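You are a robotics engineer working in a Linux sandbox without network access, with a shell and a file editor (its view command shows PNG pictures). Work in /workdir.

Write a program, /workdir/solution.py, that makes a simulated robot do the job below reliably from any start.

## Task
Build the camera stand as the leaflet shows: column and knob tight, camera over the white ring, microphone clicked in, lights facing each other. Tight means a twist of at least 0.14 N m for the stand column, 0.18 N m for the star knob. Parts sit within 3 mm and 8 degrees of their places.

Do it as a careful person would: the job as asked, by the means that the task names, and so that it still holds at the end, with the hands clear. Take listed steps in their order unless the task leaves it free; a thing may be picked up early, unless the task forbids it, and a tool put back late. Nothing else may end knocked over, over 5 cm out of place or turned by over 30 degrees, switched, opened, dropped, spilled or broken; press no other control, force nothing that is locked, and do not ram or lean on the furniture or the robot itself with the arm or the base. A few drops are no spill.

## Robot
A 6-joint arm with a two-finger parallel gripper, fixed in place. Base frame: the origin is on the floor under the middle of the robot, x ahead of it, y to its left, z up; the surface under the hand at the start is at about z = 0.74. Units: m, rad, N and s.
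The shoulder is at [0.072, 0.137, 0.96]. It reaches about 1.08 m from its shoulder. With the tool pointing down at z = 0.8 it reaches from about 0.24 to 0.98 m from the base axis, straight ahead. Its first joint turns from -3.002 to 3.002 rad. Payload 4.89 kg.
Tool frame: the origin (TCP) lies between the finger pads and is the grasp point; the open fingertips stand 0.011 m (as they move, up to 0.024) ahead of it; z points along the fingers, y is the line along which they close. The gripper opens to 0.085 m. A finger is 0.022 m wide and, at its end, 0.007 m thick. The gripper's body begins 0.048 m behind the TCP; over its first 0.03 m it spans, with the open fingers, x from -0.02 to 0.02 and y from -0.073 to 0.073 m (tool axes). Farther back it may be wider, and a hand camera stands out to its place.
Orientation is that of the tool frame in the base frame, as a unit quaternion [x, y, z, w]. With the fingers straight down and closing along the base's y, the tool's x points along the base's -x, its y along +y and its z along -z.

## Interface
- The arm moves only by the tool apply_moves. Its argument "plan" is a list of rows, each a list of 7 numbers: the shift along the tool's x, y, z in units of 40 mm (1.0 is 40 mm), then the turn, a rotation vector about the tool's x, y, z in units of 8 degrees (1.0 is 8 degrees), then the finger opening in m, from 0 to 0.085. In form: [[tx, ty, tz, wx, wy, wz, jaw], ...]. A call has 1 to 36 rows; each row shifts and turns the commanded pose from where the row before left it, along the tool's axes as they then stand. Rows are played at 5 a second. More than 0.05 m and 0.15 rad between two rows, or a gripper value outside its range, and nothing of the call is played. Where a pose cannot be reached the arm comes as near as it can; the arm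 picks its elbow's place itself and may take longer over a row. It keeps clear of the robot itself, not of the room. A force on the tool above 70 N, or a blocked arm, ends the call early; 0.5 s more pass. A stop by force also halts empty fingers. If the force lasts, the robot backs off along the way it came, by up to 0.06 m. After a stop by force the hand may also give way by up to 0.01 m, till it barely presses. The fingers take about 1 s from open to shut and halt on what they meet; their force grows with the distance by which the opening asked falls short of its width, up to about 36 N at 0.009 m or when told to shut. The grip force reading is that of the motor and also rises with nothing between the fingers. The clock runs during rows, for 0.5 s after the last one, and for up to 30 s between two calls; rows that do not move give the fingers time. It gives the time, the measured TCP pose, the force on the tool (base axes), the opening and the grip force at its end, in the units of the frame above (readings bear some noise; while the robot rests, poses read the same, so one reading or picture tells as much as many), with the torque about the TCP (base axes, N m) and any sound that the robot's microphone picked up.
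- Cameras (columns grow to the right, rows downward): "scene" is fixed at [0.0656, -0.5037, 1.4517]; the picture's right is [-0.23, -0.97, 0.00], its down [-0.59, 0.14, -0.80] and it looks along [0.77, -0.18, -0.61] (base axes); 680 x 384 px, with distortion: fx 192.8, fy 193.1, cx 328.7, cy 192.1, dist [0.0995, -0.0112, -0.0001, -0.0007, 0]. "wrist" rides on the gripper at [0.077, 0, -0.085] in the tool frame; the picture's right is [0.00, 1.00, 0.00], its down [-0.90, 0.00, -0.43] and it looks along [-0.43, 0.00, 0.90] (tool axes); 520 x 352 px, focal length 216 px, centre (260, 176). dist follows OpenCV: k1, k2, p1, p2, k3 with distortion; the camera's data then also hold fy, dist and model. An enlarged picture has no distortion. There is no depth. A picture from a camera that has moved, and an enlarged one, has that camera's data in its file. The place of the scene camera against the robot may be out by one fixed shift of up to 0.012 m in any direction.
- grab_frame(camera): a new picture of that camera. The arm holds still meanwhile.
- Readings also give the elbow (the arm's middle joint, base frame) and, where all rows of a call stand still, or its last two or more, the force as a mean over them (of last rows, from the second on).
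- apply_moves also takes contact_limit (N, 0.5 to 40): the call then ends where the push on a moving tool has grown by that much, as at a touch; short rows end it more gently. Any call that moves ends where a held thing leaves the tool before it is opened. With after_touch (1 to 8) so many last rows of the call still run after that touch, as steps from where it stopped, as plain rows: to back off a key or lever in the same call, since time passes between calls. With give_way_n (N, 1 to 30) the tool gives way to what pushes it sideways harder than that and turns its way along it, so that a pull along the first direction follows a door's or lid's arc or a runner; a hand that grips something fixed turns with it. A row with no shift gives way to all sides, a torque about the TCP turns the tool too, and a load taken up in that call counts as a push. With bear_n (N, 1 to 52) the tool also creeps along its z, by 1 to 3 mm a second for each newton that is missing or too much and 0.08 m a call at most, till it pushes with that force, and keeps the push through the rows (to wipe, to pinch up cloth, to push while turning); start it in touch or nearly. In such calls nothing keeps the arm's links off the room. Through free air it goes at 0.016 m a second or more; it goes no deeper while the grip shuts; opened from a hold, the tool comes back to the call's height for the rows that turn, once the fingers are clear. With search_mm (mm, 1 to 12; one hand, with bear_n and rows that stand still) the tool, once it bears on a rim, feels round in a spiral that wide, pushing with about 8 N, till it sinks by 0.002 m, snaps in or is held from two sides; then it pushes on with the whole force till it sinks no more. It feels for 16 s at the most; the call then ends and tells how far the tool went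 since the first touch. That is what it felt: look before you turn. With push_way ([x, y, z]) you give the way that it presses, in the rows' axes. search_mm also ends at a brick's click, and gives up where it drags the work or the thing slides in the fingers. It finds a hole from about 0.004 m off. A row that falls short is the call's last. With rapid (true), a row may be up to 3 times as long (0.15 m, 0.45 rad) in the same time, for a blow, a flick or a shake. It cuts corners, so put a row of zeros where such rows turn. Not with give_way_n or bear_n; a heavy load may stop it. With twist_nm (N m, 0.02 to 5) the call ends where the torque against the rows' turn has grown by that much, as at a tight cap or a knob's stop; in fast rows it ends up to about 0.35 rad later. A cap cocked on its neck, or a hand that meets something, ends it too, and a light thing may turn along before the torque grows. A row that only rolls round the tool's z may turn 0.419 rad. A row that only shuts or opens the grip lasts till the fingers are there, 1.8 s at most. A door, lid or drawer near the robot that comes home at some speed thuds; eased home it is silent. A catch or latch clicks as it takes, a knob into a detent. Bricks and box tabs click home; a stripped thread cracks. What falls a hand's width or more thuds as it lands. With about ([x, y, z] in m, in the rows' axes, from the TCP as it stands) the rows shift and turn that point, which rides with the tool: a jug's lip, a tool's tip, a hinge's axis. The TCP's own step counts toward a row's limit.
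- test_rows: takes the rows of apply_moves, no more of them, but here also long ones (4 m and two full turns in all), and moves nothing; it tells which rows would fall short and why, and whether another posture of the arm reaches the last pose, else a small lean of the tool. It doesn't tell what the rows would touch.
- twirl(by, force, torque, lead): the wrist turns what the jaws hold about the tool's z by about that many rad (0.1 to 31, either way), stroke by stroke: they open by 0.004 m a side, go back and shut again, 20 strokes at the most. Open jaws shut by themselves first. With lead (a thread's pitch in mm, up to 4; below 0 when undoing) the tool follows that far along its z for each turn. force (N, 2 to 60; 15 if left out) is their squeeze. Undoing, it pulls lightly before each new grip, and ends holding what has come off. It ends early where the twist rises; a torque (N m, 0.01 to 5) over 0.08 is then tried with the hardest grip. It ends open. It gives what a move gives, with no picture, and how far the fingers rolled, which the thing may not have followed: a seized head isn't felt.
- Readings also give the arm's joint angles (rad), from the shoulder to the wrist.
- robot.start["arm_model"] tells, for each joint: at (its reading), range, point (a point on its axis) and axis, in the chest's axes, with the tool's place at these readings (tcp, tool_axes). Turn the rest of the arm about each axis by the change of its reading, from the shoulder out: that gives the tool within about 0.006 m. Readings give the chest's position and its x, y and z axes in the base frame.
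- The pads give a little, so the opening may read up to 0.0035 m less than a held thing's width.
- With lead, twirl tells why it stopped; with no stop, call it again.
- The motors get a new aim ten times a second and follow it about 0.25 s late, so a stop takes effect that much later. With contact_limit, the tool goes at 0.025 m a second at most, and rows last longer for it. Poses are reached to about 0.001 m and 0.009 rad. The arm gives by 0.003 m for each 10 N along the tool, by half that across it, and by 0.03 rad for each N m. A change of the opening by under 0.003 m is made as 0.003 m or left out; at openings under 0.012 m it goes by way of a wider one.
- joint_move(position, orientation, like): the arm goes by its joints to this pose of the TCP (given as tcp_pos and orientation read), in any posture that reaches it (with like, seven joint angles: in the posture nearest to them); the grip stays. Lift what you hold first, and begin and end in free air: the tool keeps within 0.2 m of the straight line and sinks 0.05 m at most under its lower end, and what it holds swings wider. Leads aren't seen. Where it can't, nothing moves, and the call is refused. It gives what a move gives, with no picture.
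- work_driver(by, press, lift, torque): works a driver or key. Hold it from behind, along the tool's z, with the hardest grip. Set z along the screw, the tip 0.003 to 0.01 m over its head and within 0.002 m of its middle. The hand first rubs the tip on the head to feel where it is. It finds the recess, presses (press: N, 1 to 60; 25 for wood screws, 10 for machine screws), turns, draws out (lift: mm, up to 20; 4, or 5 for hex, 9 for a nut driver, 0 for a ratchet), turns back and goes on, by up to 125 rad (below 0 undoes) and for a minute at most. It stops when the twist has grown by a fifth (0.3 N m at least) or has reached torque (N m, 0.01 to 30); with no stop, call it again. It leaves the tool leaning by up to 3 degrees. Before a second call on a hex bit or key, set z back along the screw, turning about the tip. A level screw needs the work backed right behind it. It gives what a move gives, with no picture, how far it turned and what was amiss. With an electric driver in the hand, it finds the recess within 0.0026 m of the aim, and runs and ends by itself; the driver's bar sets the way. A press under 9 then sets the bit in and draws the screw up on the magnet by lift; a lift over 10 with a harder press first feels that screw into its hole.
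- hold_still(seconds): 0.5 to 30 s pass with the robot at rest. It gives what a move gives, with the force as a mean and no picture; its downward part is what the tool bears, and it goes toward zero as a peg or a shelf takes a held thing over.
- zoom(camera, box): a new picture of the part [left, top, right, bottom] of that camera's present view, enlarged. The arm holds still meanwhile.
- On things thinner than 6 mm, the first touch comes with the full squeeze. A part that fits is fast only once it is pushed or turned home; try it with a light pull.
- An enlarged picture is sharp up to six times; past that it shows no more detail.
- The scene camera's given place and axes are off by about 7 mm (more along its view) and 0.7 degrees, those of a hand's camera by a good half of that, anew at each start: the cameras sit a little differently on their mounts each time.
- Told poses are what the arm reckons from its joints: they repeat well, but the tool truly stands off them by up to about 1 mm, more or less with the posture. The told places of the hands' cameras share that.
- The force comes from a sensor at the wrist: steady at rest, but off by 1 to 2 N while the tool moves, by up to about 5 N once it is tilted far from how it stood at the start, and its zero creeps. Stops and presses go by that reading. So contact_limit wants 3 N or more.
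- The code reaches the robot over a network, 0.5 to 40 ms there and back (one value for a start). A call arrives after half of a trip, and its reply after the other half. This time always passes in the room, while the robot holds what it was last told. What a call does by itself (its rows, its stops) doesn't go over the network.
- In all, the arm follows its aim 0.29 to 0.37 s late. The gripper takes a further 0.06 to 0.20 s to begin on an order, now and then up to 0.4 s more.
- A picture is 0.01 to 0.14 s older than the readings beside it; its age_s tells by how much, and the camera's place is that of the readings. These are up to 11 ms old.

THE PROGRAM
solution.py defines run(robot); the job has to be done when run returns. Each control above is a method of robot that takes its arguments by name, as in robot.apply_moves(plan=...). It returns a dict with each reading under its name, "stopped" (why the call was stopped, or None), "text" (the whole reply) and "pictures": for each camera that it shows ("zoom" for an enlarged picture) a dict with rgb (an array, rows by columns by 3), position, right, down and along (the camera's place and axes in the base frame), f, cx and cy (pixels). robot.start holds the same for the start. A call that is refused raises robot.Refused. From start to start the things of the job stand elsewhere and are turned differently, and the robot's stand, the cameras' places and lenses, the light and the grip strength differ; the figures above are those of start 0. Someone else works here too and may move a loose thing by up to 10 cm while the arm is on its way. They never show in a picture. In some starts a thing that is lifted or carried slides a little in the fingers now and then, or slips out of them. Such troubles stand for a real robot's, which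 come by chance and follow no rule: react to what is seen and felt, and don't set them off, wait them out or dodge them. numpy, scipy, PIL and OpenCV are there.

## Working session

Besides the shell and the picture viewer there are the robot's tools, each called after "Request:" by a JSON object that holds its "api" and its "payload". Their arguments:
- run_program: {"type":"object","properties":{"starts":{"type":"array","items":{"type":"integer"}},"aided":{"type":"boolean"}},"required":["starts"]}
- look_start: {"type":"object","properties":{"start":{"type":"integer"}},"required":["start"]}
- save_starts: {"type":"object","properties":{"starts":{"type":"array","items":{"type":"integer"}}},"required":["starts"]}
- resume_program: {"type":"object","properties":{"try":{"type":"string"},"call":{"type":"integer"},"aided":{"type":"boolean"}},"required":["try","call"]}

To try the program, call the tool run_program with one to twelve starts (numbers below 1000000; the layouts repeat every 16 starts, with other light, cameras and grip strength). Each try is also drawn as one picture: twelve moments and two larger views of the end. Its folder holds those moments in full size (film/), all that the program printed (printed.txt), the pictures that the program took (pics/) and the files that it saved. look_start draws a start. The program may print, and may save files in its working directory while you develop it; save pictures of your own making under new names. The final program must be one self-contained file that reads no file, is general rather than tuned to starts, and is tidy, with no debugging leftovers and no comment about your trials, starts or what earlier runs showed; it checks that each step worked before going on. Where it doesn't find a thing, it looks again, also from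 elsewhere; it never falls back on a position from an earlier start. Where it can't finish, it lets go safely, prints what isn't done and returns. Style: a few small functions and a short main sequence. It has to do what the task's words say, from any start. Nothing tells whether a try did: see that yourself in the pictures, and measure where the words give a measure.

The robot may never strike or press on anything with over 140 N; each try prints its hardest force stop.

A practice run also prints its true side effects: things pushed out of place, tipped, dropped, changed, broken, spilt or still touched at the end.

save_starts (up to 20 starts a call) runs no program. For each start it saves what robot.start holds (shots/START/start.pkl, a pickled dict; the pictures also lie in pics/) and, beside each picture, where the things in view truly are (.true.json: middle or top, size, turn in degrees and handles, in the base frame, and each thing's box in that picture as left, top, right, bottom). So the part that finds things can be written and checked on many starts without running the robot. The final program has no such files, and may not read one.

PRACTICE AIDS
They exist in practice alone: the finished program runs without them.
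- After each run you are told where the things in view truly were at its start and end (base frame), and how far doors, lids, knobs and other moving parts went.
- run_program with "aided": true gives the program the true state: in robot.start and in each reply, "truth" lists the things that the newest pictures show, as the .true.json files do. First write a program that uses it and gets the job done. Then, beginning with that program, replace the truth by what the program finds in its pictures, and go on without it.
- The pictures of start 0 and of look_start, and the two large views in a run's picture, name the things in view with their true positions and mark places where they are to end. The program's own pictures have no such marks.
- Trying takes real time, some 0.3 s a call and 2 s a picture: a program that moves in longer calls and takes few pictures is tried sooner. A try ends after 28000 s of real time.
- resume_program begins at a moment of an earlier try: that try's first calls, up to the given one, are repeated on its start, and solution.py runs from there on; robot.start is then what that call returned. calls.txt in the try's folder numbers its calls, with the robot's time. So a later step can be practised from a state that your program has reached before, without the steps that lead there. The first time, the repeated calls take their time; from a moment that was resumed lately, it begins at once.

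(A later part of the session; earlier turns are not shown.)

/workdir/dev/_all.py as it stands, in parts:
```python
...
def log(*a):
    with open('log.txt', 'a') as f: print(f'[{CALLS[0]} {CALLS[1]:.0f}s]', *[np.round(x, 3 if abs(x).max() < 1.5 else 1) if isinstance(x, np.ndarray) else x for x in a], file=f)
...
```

Request:
{"api": "run_program", "payload": {"starts": [19,21,25,26,28,29,30,32,33,36,38,47], "aided": true}}

```text
start 19: the program ran to its end; ended at 1425 s after 639 calls; force stops 0; side effects: none; picture: runs/025_start19/film.png
truly, at the start (base frame, m): camera stand base middle [0.576, -0.135, 0.76], turned -89.0 degrees; stop collar middle [0.67, 0.133, 0.756], turned 38.0 degrees; camera arm middle [0.616, -0.585, 0.762], turned 101.0 degrees; brass washer middle [0.788, 0.242, 0.749], turned -119.0 degrees; counterweight middle [0.553, -0.445, 0.759], turned -23.0 degrees; cube camera middle [0.726, -0.405, 0.77], turned 1.0 degrees; lamp post middle [0.728, 0.24, 0.798], turned -90.0 degrees; film light middle [0.674, 0.283, 0.776], turned -62.0 degrees; lamp post middle [0.728, 0.18, 0.798], turned -90.0 degrees; film light middle [0.523, 0.287, 0.776], turned 161.0 degrees; stand column middle [0.625, 0.215, 0.763], turned -28.0 degrees; star knob middle [0.537, -0.352, 0.763], turned -175.0 degrees; microphone middle [0.89, -0.358, 0.751], turned 178.0 degrees; cream parts board middle [0.613, -0.44, 0.75], turned -90.0 degrees
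truly, at the end (base frame, m): camera stand base middle [0.577, -0.135, 0.76], turned -89.0 degrees; stop collar middle [0.647, -0.133, 0.903], turned 39.0 degrees; camera arm middle [0.62, -0.134, 0.928], turned -90.0 degrees; brass washer middle [0.648, -0.133, 0.933], turned -127.0 degrees; counterweight middle [0.718, -0.133, 0.936], turned -7.0 degrees; cube camera middle [0.533, -0.133, 0.929], turned 0.0 degrees; lamp post middle [0.53, -0.021, 0.809], turned -89.0 degrees; film light middle [0.53, -0.021, 0.871], turned 1.0 degrees; lamp post middle [0.535, -0.251, 0.809], turned -89.0 degrees; film light middle [0.535, -0.249, 0.871], turned -179.0 degrees; stand column middle [0.647, -0.133, 0.857], turned 34.0 degrees; star knob middle [0.647, -0.133, 0.953], turned 135.0 degrees; microphone middle [0.588, -0.134, 0.958], turned -135.0 degrees
truly, parts that move: door lever turns from 0 (shut) to 40 (open) degrees: -0 at the start, -0 to -0 on the way, -0 at the end

start 21: the program ran to its end; ended at 1573 s after 727 calls; force stops 0; side effects: none; picture: runs/025_start21/film.png
truly, at the start (base frame, m): camera stand base middle [0.655, -0.043, 0.76], turned -87.0 degrees; stop collar middle [0.719, 0.235, 0.756], turned -123.0 degrees; camera arm middle [0.665, -0.41, 0.765], turned -90.0 degrees; brass washer middle [0.664, 0.249, 0.752], turned -30.0 degrees; counterweight middle [0.623, -0.3, 0.759], turned 95.0 degrees; cube camera middle [0.7, -0.315, 0.77], turned -78.0 degrees; lamp post middle [0.792, 0.359, 0.798], turned -97.0 degrees; film light middle [0.818, 0.205, 0.776], turned -65.0 degrees; lamp post middle [0.785, 0.299, 0.798], turned -97.0 degrees; film light middle [0.721, 0.38, 0.776], turned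 30.0 degrees; stand column middle [0.613, 0.274, 0.763], turned 133.0 degrees; star knob middle [0.554, -0.261, 0.763], turned 26.0 degrees; microphone middle [0.897, -0.205, 0.751], turned 35.0 degrees; white parts board middle [0.669, 0.293, 0.754], turned -97.0 degrees; blue napkin middle [0.698, 0.583, 0.759], its own corners [[0.8, 0.635, 0.741], [0.743, 0.542, 0.741], [0.738, 0.527, 0.749], [0.623, 0.683, 0.743]], 25% lying open
truly, at the end (base frame, m): camera stand base middle [0.655, -0.043, 0.76], turned -87.0 degrees; stop collar middle [0.725, -0.038, 0.903], turned -133.0 degrees; camera arm middle [0.698, -0.04, 0.928], turned -88.0 degrees; brass washer middle [0.725, -0.038, 0.933], turned -35.0 degrees; counterweight middle [0.795, -0.036, 0.936], turned -155.0 degrees; cube camera middle [0.61, -0.043, 0.929], turned -88.0 degrees; lamp post middle [0.604, 0.069, 0.809], turned -87.0 degrees; film light middle [0.617, -0.16, 0.871], turned -177.0 degrees; lamp post middle [0.617, -0.16, 0.809], turned -87.0 degrees; film light middle [0.604, 0.069, 0.871], turned 4.0 degrees; stand column middle [0.725, -0.038, 0.857], turned 158.0 degrees; star knob middle [0.725, -0.038, 0.953], turned -14.0 degrees; microphone middle [0.665, -0.041, 0.958], turned 30.0 degrees
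Trouble: the counterweight slipped out of the fingers.
Trouble: the microphone didn't go into its place.

start 25: the program ran to its end; ended at 1456 s after 658 calls; force stops 0; side effects: none; picture: runs/025_start25/film.png
truly, at the start (base frame, m): camera stand base middle [0.559, -0.197, 0.76], turned -173.0 degrees; stop collar middle [0.475, 0.217, 0.756], turned -10.0 degrees; camera arm middle [0.581, -0.631, 0.764], turned 174.0 degrees; brass washer middle [0.722, 0.204, 0.752], turned -1.0 degrees; counterweight middle [0.481, -0.585, 0.759], turned 139.0 degrees; cube camera middle [0.741, -0.445, 0.762], turned -134.0 degrees; lamp post middle [0.681, 0.192, 0.798], turned -92.0 degrees; film light middle [0.614, 0.137, 0.776], turned -6.0 degrees; lamp post middle [0.679, 0.132, 0.798], turned -92.0 degrees; film light middle [0.528, 0.32, 0.754], turned 172.0 degrees; stand column middle [0.704, 0.094, 0.763], turned 100.0 degrees; star knob middle [0.561, -0.407, 0.763], turned 21.0 degrees; microphone middle [0.69, -0.506, 0.759], turned 17.0 degrees; white parts board middle [0.563, 0.116, 0.754], turned -92.0 degrees; blue napkin middle [0.598, 0.433, 0.758], its own corners [[0.7, 0.484, 0.741], [0.643, 0.392, 0.741], [0.638, 0.376, 0.749], [0.523, 0.533, 0.743]], 25% lying open
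truly, at the end (base frame, m): camera stand base middle [0.559, -0.197, 0.76], turned -173.0 degrees; stop collar middle [0.567, -0.267, 0.903], turned -3.0 degrees; camera arm middle [0.564, -0.239, 0.928], turned -173.0 degrees; brass washer middle [0.568, -0.267, 0.933], turned -10.0 degrees; counterweight middle [0.576, -0.336, 0.936], turned 161.0 degrees; cube camera middle [0.555, -0.153, 0.929], turned -83.0 degrees; lamp post middle [0.668, -0.139, 0.809], turned -173.0 degrees; film light middle [0.441, -0.166, 0.871], turned 97.0 degrees; lamp post middle [0.44, -0.166, 0.809], turned -83.0 degrees; film light middle [0.667, -0.139, 0.871], turned -83.0 degrees; stand column middle [0.568, -0.266, 0.857], turned 49.0 degrees; star knob middle [0.568, -0.266, 0.953], turned -128.0 degrees; microphone middle [0.561, -0.207, 0.958], turned 42.0 degrees
truly, parts that move: door lever turns from 0 (shut) to 40 (open) degrees: -0 at the start, -0 to -0 on the way, -0 at the end

start 26: the program ran to its end; ended at 1491 s after 680 calls; force stops 0; side effects: none; picture: runs/025_start26/film.png
truly, at the start (base frame, m): camera stand base middle [0.75, -0.139, 0.76], turned -93.0 degrees; stop collar middle [0.943, 0.181, 0.752], turned -139.0 degrees; camera arm middle [0.818, -0.575, 0.764], turned 89.0 degrees; brass washer middle [0.731, 0.116, 0.752], turned -118.0 degrees; counterweight middle [0.752, -0.435, 0.759], turned 111.0 degrees; cube camera middle [0.895, -0.439, 0.77], turned -10.0 degrees; lamp post middle [0.878, 0.24, 0.798], turned -90.0 degrees; film light middle [0.782, 0.27, 0.776], turned 28.0 degrees; lamp post middle [0.878, 0.18, 0.798], turned -90.0 degrees; film light middle [0.925, 0.277, 0.776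], turned 112.0 degrees; stand column middle [0.665, 0.178, 0.763], turned 70.0 degrees; star knob middle [0.644, -0.386, 0.763], turned 140.0 degrees; microphone middle [0.817, -0.369, 0.759], turned 7.0 degrees
truly, at the end (base frame, m): camera stand base middle [0.749, -0.14, 0.76], turned -93.0 degrees; stop collar middle [0.819, -0.144, 0.903], turned -144.0 degrees; camera arm middle [0.792, -0.143, 0.928], turned -92.0 degrees; brass washer middle [0.82, -0.144, 0.933], turned -115.0 degrees; counterweight middle [0.889, -0.147, 0.936], turned 139.0 degrees; cube camera middle [0.704, -0.14, 0.929], turned -2.0 degrees; lamp post middle [0.698, -0.252, 0.809], turned -93.0 degrees; film light middle [0.698, -0.252, 0.871], turned 177.0 degrees; lamp post middle [0.711, -0.023, 0.809], turned -93.0 degrees; film light middle [0.71, -0.023, 0.871], turned -4.0 degrees; stand column middle [0.819, -0.144, 0.857], turned -168.0 degrees; star knob middle [0.819, -0.144, 0.953], turned 94.0 degrees; microphone middle [0.759, -0.142, 0.958], turned -171.0 degrees
truly, parts that move: door lever turns from 0 (shut) to 40 (open) degrees: -0 at the start, -0 to -0 on the way, -0 at the end

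start 28: the program ran to its end; ended at 1561 s after 707 calls; force stops 0; side effects: none; picture: runs/025_start28/film.png
truly, at the start (base frame, m): camera stand base middle [0.606, -0.073, 0.76], turned -169.0 degrees; stop collar middle [0.71, 0.304, 0.756], turned -91.0 degrees; camera arm middle [0.661, -0.525, 0.764], turned -117.0 degrees; brass washer middle [0.837, 0.231, 0.749], turned -65.0 degrees; counterweight middle [0.488, -0.392, 0.756], turned -67.0 degrees; cube camera middle [0.714, -0.298, 0.77], turned 84.0 degrees; lamp post middle [0.778, 0.29, 0.798], turned -90.0 degrees; film light middle [0.872, 0.279, 0.754], turned -94.0 degrees; lamp post middle [0.778, 0.23, 0.798], turned -90.0 degrees; film light middle [0.573, 0.215, 0.776], turned 47.0 degrees; stand column middle [0.681, 0.21, 0.763], turned -89.0 degrees; star knob middle [0.643, -0.367, 0.763], turned -121.0 degrees; microphone middle [0.881, -0.383, 0.751], turned 147.0 degrees; door lever middle [0.439, 0.722, 1.021], turned to -0.0 degrees (shut 0.0, open 40.0); white parts board middle [0.663, 0.21, 0.754], turned -90.0 degrees
truly, at the end (base frame, m): camera stand base middle [0.607, -0.073, 0.76], turned -169.0 degrees; stop collar middle [0.62, -0.142, 0.903], turned -96.0 degrees; camera arm middle [0.615, -0.115, 0.928], turned -170.0 degrees; brass washer middle [0.619, -0.142, 0.933], turned -87.0 degrees; counterweight middle [0.632, -0.212, 0.936], turned -88.0 degrees; cube camera middle [0.6, -0.03, 0.929], turned 100.0 degrees; lamp post middle [0.486, -0.05, 0.809], turned -79.0 degrees; film light middle [0.711, -0.008, 0.871], turned -79.0 degrees; lamp post middle [0.711, -0.008, 0.809], turned -169.0 degrees; film light middle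 [0.486, -0.051, 0.871], turned 101.0 degrees; stand column middle [0.62, -0.142, 0.857], turned 114.0 degrees; star knob middle [0.62, -0.142, 0.953], turned -173.0 degrees; microphone middle [0.609, -0.083, 0.958], turned -13.0 degrees
truly, parts that move: door lever turns from 0 (shut) to 40 (open) degrees: -0 at the start, -0 to -0 on the way, -0 at the end
Trouble: the stand column is not where it was.

start 29: the program ran to its end; ended at 1326 s after 614 calls; force stops 0; side effects: none; picture: runs/025_start29/film.png
truly, at the start (base frame, m): camera stand base middle [0.645, -0.098, 0.76], turned -90.0 degrees; stop collar middle [0.846, 0.201, 0.748], turned -144.0 degrees; camera arm middle [0.739, -0.498, 0.765], turned -61.0 degrees; brass washer middle [0.582, 0.142, 0.752], turned 29.0 degrees; counterweight middle [0.572, -0.461, 0.759], turned -107.0 degrees; cube camera middle [0.719, -0.298, 0.77], turned -61.0 degrees; lamp post middle [0.777, 0.269, 0.798], turned -91.0 degrees; film light middle [0.672, 0.16, 0.776], turned -2.0 degrees; lamp post middle [0.776, 0.209, 0.798], turned -91.0 degrees; film light middle [0.616, 0.264, 0.776], turned 16.0 degrees; stand column middle [0.72, 0.227, 0.763], turned -78.0 degrees; star knob middle [0.827, -0.257, 0.763], turned -158.0 degrees; microphone middle [0.777, -0.363, 0.759], turned 148.0 degrees; door lever middle [0.439, 0.722, 1.021], turned to -0.0 degrees (shut 0.0, open 40.0); white parts board middle [0.661, 0.19, 0.754], turned -91.0 degrees; blue napkin middle [0.698, 0.533, 0.759], its own corners [[0.8, 0.585, 0.741], [0.743, 0.492, 0.741], [0.738, 0.477, 0.749], [0.623, 0.633, 0.743]], 25% lying open
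truly, at the end (base frame, m): camera stand base middle [0.645, -0.098, 0.76], turned -90.0 degrees; stop collar middle [0.715, -0.097, 0.903], turned -127.0 degrees; camera arm middle [0.688, -0.098, 0.928], turned -90.0 degrees; brass washer middle [0.716, -0.097, 0.933], turned 23.0 degrees; counterweight middle [0.785, -0.097, 0.936], turned -67.0 degrees; cube camera middle [0.601, -0.098, 0.929], turned -90.0 degrees; lamp post middle [0.6, 0.016, 0.809], turned -90.0 degrees; film light middle [0.601, -0.213, 0.871], turned -179.0 degrees; lamp post middle [0.601, -0.213, 0.809], turned -90.0 degrees; film light middle [0.599, 0.016, 0.871], turned 1.0 degrees; stand column middle [0.715, -0.097, 0.858], turned -71.0 degrees; star knob middle [0.715, -0.097, 0.953], turned 100.0 degrees; microphone middle [0.655, -0.098, 0.958], turned -38.0 degrees
truly, parts that move: door lever turns from 0 (shut) to 40 (open) degrees: -0 at the start, -0 to -0 on the way, -0 at the end

start 30: the program ran to its end; ended at 1686 s after 753 calls; force stops 0; side effects: none; picture: runs/025_start30/film.png
truly, at the start (base frame, m): camera stand base middle [0.599, -0.13, 0.76], turned -92.0 degrees; stop collar middle [0.787, 0.231, 0.753], turned -108.0 degrees; camera arm middle [0.67, -0.579, 0.764], turned 120.0 degrees; brass washer middle [0.648, 0.085, 0.752], turned -18.0 degrees; counterweight middle [0.486, -0.408, 0.759], turned -179.0 degrees; cube camera middle [0.725, -0.437, 0.77], turned -50.0 degrees; lamp post middle [0.728, 0.24, 0.798], turned -90.0 degrees; film light middle [0.669, 0.182, 0.776], turned 150.0 degrees; lamp post middle [0.728, 0.18, 0.798], turned -90.0 degrees; film light middle [0.584, 0.346, 0.754],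 turned -1.0 degrees; stand column middle [0.595, 0.114, 0.763], turned 173.0 degrees; star knob middle [0.587, -0.367, 0.763], turned -111.0 degrees; microphone middle [0.691, -0.366, 0.759], turned 69.0 degrees; white parts board middle [0.613, 0.16, 0.754], turned -90.0 degrees
truly, at the end (base frame, m): camera stand base middle [0.599, -0.13, 0.76], turned -92.0 degrees; stop collar middle [0.668, -0.132, 0.903], turned -87.0 degrees; camera arm middle [0.642, -0.132, 0.928], turned -92.0 degrees; brass washer middle [0.669, -0.133, 0.933], turned -25.0 degrees; counterweight middle [0.739, -0.135, 0.936], turned -152.0 degrees; cube camera middle [0.554, -0.13, 0.929], turned -2.0 degrees; lamp post middle [0.558, -0.014, 0.809], turned -92.0 degrees; film light middle [0.549, -0.243, 0.871], turned 178.0 degrees; lamp post middle [0.549, -0.243, 0.809], turned -92.0 degrees; film light middle [0.558, -0.014, 0.871], turned -2.0 degrees; stand column middle [0.669, -0.132, 0.857], turned -159.0 degrees; star knob middle [0.669, -0.132, 0.953], turned -137.0 degrees; microphone middle [0.609, -0.131, 0.958], turned 118.0 degrees
Trouble: the stop collar is not where it was.
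Trouble: the stop collar slipped out of the fingers.

start 32: the program ran to its end; ended at 1333 s after 596 calls; force stops 0; side effects: none; picture: runs/025_start32/film.png
truly, at the start (base frame, m): camera stand base middle [0.679, -0.032, 0.76], turned -89.0 degrees; stop collar middle [0.745, 0.22, 0.756], turned -70.0 degrees; camera arm middle [0.781, -0.473, 0.764], turned 127.0 degrees; brass washer middle [0.663, 0.364, 0.752], turned 53.0 degrees; counterweight middle [0.587, -0.415, 0.759], turned 12.0 degrees; cube camera middle [0.804, -0.336, 0.77], turned -7.0 degrees; lamp post middle [0.828, 0.34, 0.798], turned -90.0 degrees; film light middle [0.653, 0.266, 0.776], turned -117.0 degrees; lamp post middle [0.828, 0.28, 0.798], turned -90.0 degrees; film light middle [0.898, 0.185, 0.768], turned -42.0 degrees; stand column middle [0.711, 0.358, 0.763], turned -1.0 degrees; star knob middle [0.641, -0.337, 0.763], turned -18.0 degrees; microphone middle [0.795, -0.247, 0.759], turned 95.0 degrees; white parts board middle [0.713, 0.26, 0.754], turned -90.0 degrees
truly, at the end (base frame, m): camera stand base middle [0.678, -0.032, 0.76], turned -89.0 degrees; stop collar middle [0.748, -0.031, 0.903], turned -56.0 degrees; camera arm middle [0.721, -0.032, 0.928], turned -90.0 degrees; brass washer middle [0.749, -0.031, 0.933], turned 55.0 degrees; counterweight middle [0.819, -0.031, 0.936], turned 42.0 degrees; cube camera middle [0.634, -0.031, 0.929], turned 0.0 degrees; lamp post middle [0.632, 0.083, 0.809], turned -89.0 degrees; film light middle [0.634, -0.146, 0.871], turned -180.0 degrees; lamp post middle [0.635, -0.147, 0.809], turned -90.0 degrees; film light middle [0.632, 0.082, 0.871], turned 0.0 degrees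; stand column middle [0.748, -0.031, 0.857], turned -177.0 degrees; star knob middle [0.748, -0.031, 0.953], turned -83.0 degrees; microphone middle [0.689, -0.032, 0.958], turned -109.0 degrees
truly, parts that move: door lever turns from 0 (shut) to 40 (open) degrees: -0 at the start, -0 to -0 on the way, -0 at the end

start 33: the program ran to its end; ended at 1318 s after 604 calls; force stops 0; side effects: none; picture: runs/025_start33/film.png
truly, at the start (base frame, m): camera stand base middle [0.58, -0.139, 0.76], turned -83.0 degrees; stop collar middle [0.796, 0.074, 0.748], turned 54.0 degrees; camera arm middle [0.624, -0.599, 0.763], turned 10.0 degrees; brass washer middle [0.661, 0.113, 0.752], turned -32.0 degrees; counterweight middle [0.47, -0.434, 0.759], turned 113.0 degrees; cube camera middle [0.801, -0.353, 0.764], turned 69.0 degrees; lamp post middle [0.728, 0.24, 0.798], turned -90.0 degrees; film light middle [0.674, 0.245, 0.776], turned 159.0 degrees; lamp post middle [0.728, 0.18, 0.798], turned -90.0 degrees; film light middle [0.525, 0.269, 0.776], turned -121.0 degrees; stand column middle [0.574, 0.163, 0.763], turned -3.0 degrees; star knob middle [0.526, -0.344, 0.763], turned -154.0 degrees; microphone middle [0.701, -0.388, 0.759], turned -177.0 degrees; white parts board middle [0.613, 0.16, 0.754], turned -90.0 degrees
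truly, at the end (base frame, m): camera stand base middle [0.58, -0.14, 0.76], turned -83.0 degrees; stop collar middle [0.65, -0.132, 0.903], turned 46.0 degrees; camera arm middle [0.623, -0.135, 0.928], turned -84.0 degrees; brass washer middle [0.65, -0.132, 0.933], turned 34.0 degrees; counterweight middle [0.72, -0.125, 0.936], turned 148.0 degrees; cube camera middle [0.535, -0.144, 0.929], turned 6.0 degrees; lamp post middle [0.549, -0.259, 0.809], turned -173.0 degrees; film light middle [0.522, -0.031, 0.871], turned 6.0 degrees; lamp post middle [0.522, -0.031, 0.809], turned -83.0 degrees; film light middle [0.548, -0.259, 0.871], turned -174.0 degrees; stand column middle [0.65, -0.132, 0.857], turned 6.0 degrees; star knob middle [0.65, -0.132, 0.953], turned 163.0 degrees; microphone middle [0.591, -0.138, 0.958], turned -89.0 degrees

start 36: the program ran to its end; ended at 1786 s after 791 calls; force stops 0; side effects: none; picture: runs/025_start36/film.png
truly, at the start (base frame, m): camera stand base middle [0.658, -0.238, 0.76], turned 93.0 degrees; stop collar middle [0.763, 0.048, 0.756], turned 101.0 degrees; camera arm middle [0.779, -0.63, 0.765], turned 148.0 degrees; brass washer middle [0.631, 0.181, 0.752], turned 165.0 degrees; counterweight middle [0.621, -0.633, 0.759], turned 47.0 degrees; cube camera middle [0.748, -0.48, 0.77], turned -90.0 degrees; lamp post middle [0.828, 0.14, 0.798], turned -90.0 degrees; film light middle [0.846, 0.021, 0.776], turned -180.0 degrees; lamp post middle [0.828, 0.08, 0.798], turned -90.0 degrees; film light middle [0.92, 0.221, 0.754], turned 120.0 degrees; stand column middle [0.748, 0.186, 0.763], turned 11.0 degrees; star knob middle [0.603, -0.443, 0.763], turned -23.0 degrees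; microphone middle [0.866, -0.478, 0.759], turned -90.0 degrees
truly, at the end (base frame, m): camera stand base middle [0.658, -0.237, 0.76], turned 93.0 degrees; stop collar middle [0.588, -0.241, 0.903], turned 99.0 degrees; camera arm middle [0.616, -0.239, 0.928], turned 93.0 degrees; brass washer middle [0.588, -0.241, 0.933], turned 143.0 degrees; counterweight middle [0.518, -0.244, 0.936], turned 160.0 degrees; cube camera middle [0.703, -0.234, 0.929], turned -87.0 degrees; lamp post middle [0.709, -0.349, 0.809], turned -87.0 degrees; film light middle [0.698, -0.12, 0.871], turned 3.0 degrees; lamp post middle [0.697, -0.12, 0.809], turned -87.0 degrees; film light middle [0.709, -0.348, 0.871], turned -176.0 degrees; stand column middle [0.588, -0.241, 0.857], turned -87.0 degrees; star knob middle [0.588, -0.241, 0.953], turned -42.0 degrees; microphone middle [0.648, -0.238, 0.958], turned -126.0 degrees
Trouble: the stand column slipped out of the fingers.
Trouble: the counterweight slipped out of the fingers.
Trouble: there is no clear way for the hand.

start 38: the program ran to its end; ended at 1209 s after 443 calls; force stops 0; side effects: none; picture: runs/025_start38/film.png
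truly, at the start (base frame, m): camera stand base middle [0.638, -0.145, 0.76], turned 168.0 degrees; stop collar middle [0.756, 0.138, 0.756], turned -91.0 degrees; camera arm middle [0.675, -0.576, 0.765], turned 85.0 degrees; brass washer middle [0.728, 0.296, 0.75], turned 52.0 degrees; counterweight middle [0.54, -0.388, 0.759], turned 110.0 degrees; cube camera middle [0.717, -0.443, 0.77], turned 19.0 degrees; lamp post middle [0.778, 0.24, 0.798], turned -90.0 degrees; film light middle [0.81, 0.308, 0.768], turned -89.0 degrees; lamp post middle [0.778, 0.18, 0.798], turned -90.0 degrees; film light middle [0.585, 0.097, 0.776], turned -60.0 degrees; stand column middle [0.64, 0.284, 0.763], turned -128.0 degrees; star knob middle [0.513, -0.492, 0.763], turned -173.0 degrees; microphone middle [0.774, -0.468, 0.759], turned -104.0 degrees
truly, at the end (base frame, m): camera stand base middle [0.637, -0.145, 0.76], turned 168.0 degrees; stop collar middle [0.623, -0.213, 0.903], turned 12.0 degrees; camera arm middle [0.631, -0.186, 0.935], turned 163.0 degrees; brass washer middle [0.728, 0.296, 0.75], turned 52.0 degrees; counterweight middle [0.54, -0.388, 0.759], turned 110.0 degrees; cube camera middle [0.717, -0.443, 0.77], turned 19.0 degrees; lamp post middle [0.778, 0.24, 0.798], turned -90.0 degrees; film light middle [0.81, 0.308, 0.768], turned -89.0 degrees; lamp post middle [0.778, 0.18, 0.798], turned -90.0 degrees; film light middle [0.585, 0.097, 0.776], turned -60.0 degrees; stand column middle [0.623, -0.213, 0.857], turned -173.0 degrees; star knob middle [0.513, -0.492, 0.763], turned -173.0 degrees; microphone middle [0.774, -0.468, 0.759], turned -104.0 degrees
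Trouble: the camera arm slipped out of the fingers.
Trouble: the camera arm is nowhere to be seen.
Trouble: the camera arm can't be gripped where it lies.
Trouble: the camera arm is nowhere to be seen.
Trouble: the camera arm is nowhere to be seen.
Trouble: the camera arm can't be gripped where it lies.
Trouble: the camera arm is nowhere to be seen.
Trouble: the camera arm is nowhere to be seen.

start 47: the program ran to its end; ended at 1348 s after 615 calls; force stops 0; side effects: none; picture: runs/025_start47/film.png
truly, at the start (base frame, m): camera stand base middle [0.654, -0.064, 0.76], turned 178.0 degrees; stop collar middle [0.737, 0.357, 0.748], turned 63.0 degrees; camera arm middle [0.766, -0.517, 0.765], turned -64.0 degrees; brass washer middle [0.879, 0.29, 0.75], turned 28.0 degrees; counterweight middle [0.565, -0.396, 0.759], turned 173.0 degrees; cube camera middle [0.764, -0.292, 0.77], turned -42.0 degrees; lamp post middle [0.823, 0.288, 0.798], turned -90.0 degrees; film light middle [0.716, 0.191, 0.776], turned 165.0 degrees; lamp post middle [0.823, 0.228, 0.798], turned -90.0 degrees; film light middle [0.71, 0.286, 0.776], turned 74.0 degrees; stand column middle [0.928, 0.383, 0.755], turned -65.0 degrees; star knob middle [0.698, -0.347, 0.763], turned -1.0 degrees; microphone middle [0.825, -0.399, 0.759], turned -120.0 degrees; white parts board middle [0.708, 0.208, 0.754], turned -90.0 degrees
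truly, at the end (base frame, m): camera stand base middle [0.655, -0.064, 0.76], turned 178.0 degrees; stop collar middle [0.652, -0.134, 0.903], turned 155.0 degrees; camera arm middle [0.653, -0.107, 0.928], turned 177.0 degrees; brass washer middle [0.652, -0.134, 0.933], turned 51.0 degrees; counterweight middle [0.649, -0.204, 0.936], turned -160.0 degrees; cube camera middle [0.658, -0.02, 0.929], turned -2.0 degrees; lamp post middle [0.542, -0.015, 0.809], turned -92.0 degrees; film light middle [0.542, -0.015, 0.871], turned 88.0 degrees; lamp post middle [0.771, -0.024, 0.809], turned 178.0 degrees; film light middle [0.771, -0.024, 0.871], turned -92.0 degrees; stand column middle [0.652, -0.134, 0.857], turned 16.0 degrees; star knob middle [0.652, -0.134, 0.953], turned -62.0 degrees; microphone middle [0.655, -0.074, 0.958], turned 84.0 degrees
```

```bash
cd /workdir; cat > dev/s2.py <<'E'
import re,glob,sys,collections
# compact summary: FINAL line's notable items, troubles, dab counts
for d in sorted(glob.glob(f'/workdir/runs/{sys.argv[1]}*')):
    L=open(d+'/log.txt').read().split('\n'); out=[]; n=collections.Counter(); k=''
    for l in L:
        m=re.search(r'STATE (\d+) (.*)',l)
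        if m: k=m[1]+m[2].split()[-1][:4]
        if 'lowered' in l: n[k]+=1
        if 'caught False' in l: out.append(k+':uncaught')
        if re.search(r'(inspect|held|parent|arm yaw).*BAD',l): out.append(k+':BAD'+l.split()[2]+l.split()[0])
        if 'TROUBLE' in l: out.append(k+':T'+l.split()[0])
        if 'CRASH' in l: out.append('CRASH')
        if 'FINAL' in l: fin=[p.strip() for p in l.split('FINAL')[1].split(',') if 'FAIL' in p or re.search(r' [ty]-?[2-9]| [2-9]\.\d|unseen',p)]
    print(d.split('_start')[1],'; '.join(fin)[:110],'|',' '.join(out)[:150],'| dabs',{k:v for k,v in n.items() if v>1})
E
python3 dev/s2.py 025; awk '/STATE 3/{p=1} p' runs/025_start38/log.txt | grep -E 'arm|lowered|searched|trimmed|<' | cut -c1-190 | head -24
```

```text
19  |  | dabs {}
21 counterweight 2.1 | 6coun:T[328 8micr:T[511 8micr:BADheld[527 | dabs {'8micr': 2}
25  |  | dabs {'12ligh': 2}
26 camera 2.3 y1 |  | dabs {}
28  | 1colu:BADinspect[71 1colu:T[71 | dabs {}
29  |  | dabs {}
30  | 2coll:T[134 2coll:T[193 | dabs {}
32 arm 2.2; counterweight 2.5; microphone 2.1 |  | dabs {}
33 counterweight 2.0; microphone 2.0 |  | dabs {}
36  | 1colu:T[75 6coun:T[415 12ligh:T[766 | dabs {}
38 arm 7.5 dz7.0 y-5 t5 FAIL; washer 551.8 dz-183.5 t25 FAIL; knob 354.4 dz-190.0 FAIL; counterweight 217.3 dz-17 | 3arm:T[187 3arm:T[223 3arm:T[261 3arm:T[297 3arm:T[329 3arm:T[364 3arm:T[400 3arm:T[436 CRASH | dabs {}
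47  |  | dabs {}
[156 430s] ===== STATE 3 camera arm
[157 433s] grip camera arm 0.44 direct 0.44 lean 0 stop None
[168 447s] inspect camera arm 0.82 err [ 0.2 -0.2 -0.5] tilt 0v0 yaw -0.4 [-0.049  0.076  0.29 ]
[168 447s] grip camera arm 0.42 direct 0.42 lean 0 stop None
[185 476s] held camera arm 0.61 err [ 0.1  0.  -0.4] tilt 0v0 yaw 0.2 0 [0.61 0.6  0.62] [-0.21  -0.819 -0.006] [-0.02  -0.283 -0.004]
[186 481s]   < {} force: [-0.5, -0.6, 0.4] | mean force: [-0.05, -0.95, -0.71] | stopped in row 3: the held thing left the tool; the commanded pose is now the measured one
[187 483s] TROUBLE the camera arm slipped out of the fingers
[223 553s] TROUBLE the camera arm is nowhere to be seen
[260 656s] found camera arm 0.37 err [-140.5  579.1 -152.9] tilt 94v5 BAD [0.34]
[261 688s] TROUBLE the camera arm can't be gripped where it lies
[297 762s] TROUBLE the camera arm is nowhere to be seen
[329 859s] TROUBLE the camera arm is nowhere to be seen
[363 958s] found camera arm 0.42 err [-135.5  591.4 -152.5] tilt 94v5 BAD [0.35]
[364 990s] TROUBLE the camera arm can't be gripped where it lies
[400 1062s] TROUBLE the camera arm is nowhere to be seen
[436 1164s] TROUBLE the camera arm is nowhere to be seen
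<run_path>.Trouble: the same step failed again and again
[443 1209s] FINAL column 0.8, collar 0.7, arm 7.5 dz7.0 y-5 t5 FAIL, washer 551.8 dz-183.5 t25 FAIL, knob 354.4 dz-190.0 FAIL, counterweight 217.3 dz-177.0 FAIL, camera 383.8 dz-159.0 y31 FA
```

```bash
cd /workdir; f(){ awk -v a=$2 -v b=$3 '{n=substr($1,2)+0} n>=a && n<=b' runs/025_start$1/log.txt | grep -v -E 'found (film|lamp|leaf|cream|white|cube|star|brass|camera|counter|micro)' | cut -c1-${4:-170}; echo; }; f 21 495 545; f 28 44 130 | head -22; f 30 110 170 | head -14; f 36 755 775
```

```text
[497 1206s] trimmed [-0.3 -0.  16.7]
[499 1211s] lowered [-0.8 -0.7  3. ] [ 1.5 -0.5 -2. ]
[500 1216s]   < {'bear_n': 9, 'give_way_n': 2} force: [0.6, 0.2, 7.6] | mean force: [0.85, -0.04, 8.22] | heard: snap
[500 1216s] pressed [ 0.8 -0.   8.2]
[501 1217s] searched [-0.2 -0.2  1.7] [0.9 0.2 4.9]
[503 1223s]   < {'bear_n': 20} force: [-0.2, 0.2, 19.3] | mean force: [-0.2, 0.18, 18.93]
[503 1223s] pressed [-0.2  0.2 18.9]
[505 1226s] pull False [ 2.   0.4 -6. ] [ 0.  -0.1  0.3]
[507 1232s]   < {'bear_n': 28} force: [-0.4, 1.1, 24.0] | mean force: [0.25, 0.78, 22.8]
[507 1232s] pressed [ 0.2  0.8 22.8]
[509 1235s] pull False [ 1.8 -2.  -3.6] [0.  0.  0.3]
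[511 1239s]   < {'contact_limit': 25} force: [0.7, 0.4, -4.2] | mean force: [0.73, 0.36, -4.02] | heard: pop
[511 1239s] TROUBLE the microphone didn't go into its place
[517 1246s] arm yaw camera arm 0.74 err [-0.5  1.  -0.1] tilt 0v0 yaw 0.4 -0.89
[526 1259s] parent camera arm 0.81 err [-0.   0.9  0.1] tilt 0v0 yaw 0.3 [ 0.01  -0.12   0.111] -0.1
[527 1259s] held microphone 0.26 err [ -0.7   0.2 -10.2] tilt 1v1 BAD 0 [0.26 0.23 0.31] [0.651 0.137 0.521] [-0.021  1.099 -0.012]
[533 1268s] trimmed [-0.3 -0.  17. ]
[535 1273s] lowered [-0.7 -0.3 -5.7] [-1.  -0.5 -3.2]
[537 1279s]   < {'bear_n': 20} force: [-4.2, -0.2, 21.6] | mean force: [-3.49, -0.14, 17.83] | heard: snap
[537 1279s] pressed [-3.5 -0.1 17.8]

[60 124s] recalibrated [-2.9  1.6 -0.8 -0.4  0.5 -0.3]
[60 124s] base base 0.54 err [ 0.1 -1.2  0. ] tilt 0v0 yaw -0.1
[60 124s] found stand column 0.54 err [-0.3 -1.9 -1.2] tilt 90v89 [0.32]
[60 124s] found stop collar 0.56 err [-0.5 -1.6 -1.5] tilt 0v0 [0.11]
[60 124s] ===== STATE 1 stand column
[61 155s] grip stand column 1.69 direct 1.69 lean 45 stop None
[71 173s] inspect stand column 0.06 err [14.6 96.1  2.7] tilt 90v88 BAD [ 1.9 -3.   3.9]
[71 173s] TROUBLE the stand column is not where it was
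[107 245s] base base 0.54 err [ 0.  -1.3  0. ] tilt 0v0 yaw -0.2
[107 245s] found stand column 0.51 err [-0.8 -2.4 -0.3] tilt 90v88 [0.25]
[107 245s] found stop collar 0.51 err [-0.5 -2.  -0.4] tilt 0v0 [0.11]
[108 277s] grip stand column 1.67 direct 1.67 lean 45 stop None
[118 295s] inspect stand column 0.63 err [ 0.1 -0.8 -0.2] tilt 89v88 [1.  1.5 0.2]
[118 295s] grip stand column 1.57 direct 1.57 lean 45 stop None
[122 304s] grasped 0.0276 0.028 [ 0.09 -0.08 -0.91] [-0.022  0.632  0.024]

[111 359s]   < {'twist_nm': 0.28} force: [0.4, -0.1, 0.3] | stopped in row 6: the torque grew by the amount asked; the commanded pose is now the measured one
[111 359s] tight? True -0.24 0.03
[124 376s] inspect stand column 0.66 err [-0.8 -1.   0.3] tilt 0v0 [ 0.279 -0.424 -0.177]
[124 376s] misfit [ 0.508 -0.177  0.   ]
[124 376s] ===== STATE 2 stop collar
[125 380s] grip stop collar 0.49 direct 0.49 lean 15 stop None
[134 392s] inspect stop collar 0.44 err [-0.2 -0.8 -0.9] tilt 17v20 [ 0.4 -0.7 -1.6]
[134 392s] TROUBLE the stop collar is not where it was
[169 460s] base base 0.56 err [-0.3 -0.2  0. ] tilt 0v0 yaw 0.0
[169 460s] found stop collar 0.68 err [-0.3 -0.1  0.8] tilt 0v0 [0.15]
[170 491s] grip stop collar 0.34 direct 0.34 lean 0 stop None

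[755 1727s] held film light 0.71 err [-0.1  0.9  0.9] tilt 1v1 yaw -0.8 0 [0.71 0.73 0.74] [ 0.38  -0.152  0.232] [-0.059 -0.699  0.002]
[757 1730s] trimmed [-0.   0.3 22.8]
[759 1736s] lowered [ 0.288 -0.561  0.014] [-2.3  0.2  1.1]
[766 1746s] TROUBLE there is no clear way for the hand
[772 1755s] arm yaw camera arm 0.82 err [-0.6  0.5  0. ] tilt 0v0 yaw -0.2 -0.25
```

```bash
cd /workdir; for d in runs/025*; do echo -n "${d: -2}: "; grep -E 'arm yaw|STATE (5|6|9|12)' $d/log.txt | awk '/STATE/{printf "|%s ", $5; next} {printf "%s ", $NF}'; grep FINAL $d/log.txt | grep -oE '(camera|arm) [0-9.]+' | paste -sd' '; done; grep -h -E 'caught' runs/025*/log.txt | cut -c1-90 | head -6; grep -h 'tight?' runs/025*/log.txt | awk '{printf "%s %.2f; ", $4, $5}'; echo; grep -h END runs/025*/log.txt | awk '{printf "%s ", $4}'
```

```text
19: -0.11 |5 -1.43 -0.69 |6 -0.81 |9 |12 -0.69 arm 0.8 camera 1.8
21: 0.03 |5 -1.58 -0.27 |6 -0.9 -0.89 -0.95 |9 |12 -0.92 arm 0.7 camera 1.5
25: -0.04 |5 0.04 |6 0.02 |9 |12 0.02 arm 1.7 camera 0.3
26: 0.53 |5 2.58 1.15 |6 1.29 1.04 |9 |12 1.05 0.89 arm 0.8 camera 2.3
28: 0.32 |5 -0.77 |6 -0.77 |9 |12 -0.88 arm 1.1 camera 1.8
29: -0.52 |5 -2.95 -0.3 |6 -0.18 |9 |12 -0.17 arm 0.4 camera 0.4
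30: 1.06 0.1 |5 -1.45 0.08 |6 0.24 |9 |12 0.19 arm 1.3 camera 1.3
32: -0.48 |5 -2.35 -0.27 |6 -0.5 |9 |12 -0.33 arm 2.2 camera 1.2
33: 0.31 |5 -0.75 |6 -0.7 |9 |12 -0.53 arm 1.5 camera 1.4
36: 0.75 |5 -0.53 |6 -0.14 -0.22 |9 |12 -0.25 -0.23 arm 1.0 camera 0.7
38: arm 7.5 camera 383.8
47: -0.37 |5 -0.48 |6 -0.55 |9 |12 -0.52 arm 0.5 camera 1.1
[89 215s] caught True [-0.929  0.772 -0.6  ] [ 0.4  0.7 -0.2]
[282 658s] caught True [-0.145  0.774 -1.196] [-1.9 -1.5 -0.3]
[80 193s] caught True [-0.095  1.309 -1.448] [ 0.3 -2.4 -1.7]
[269 615s] caught True [ 0.1  0.7 -1.7] [ 0.  -2.2  0.1]
[113 256s] caught True [-1.   0.5 -1.8] [-1.3 -1.  -1.9]
[312 709s] caught True [ 0.04   0.092 -0.   ] [-0.9 -1.3 -2.1]
True -0.24; True -0.26; True -0.24; True -0.21; True -0.16; True -0.24; True -0.25; True -0.27; True -0.26; True -0.06; True -0.26; True -0.23; True -0.24; True 0.00; True -0.26; True -0.08; True -0.26; True 0.03; True -0.25; True -0.25; True -0.25; True -0.25; True -0.24; 
205 283 218 221 313 205 403 199 190 397 662 214 
```

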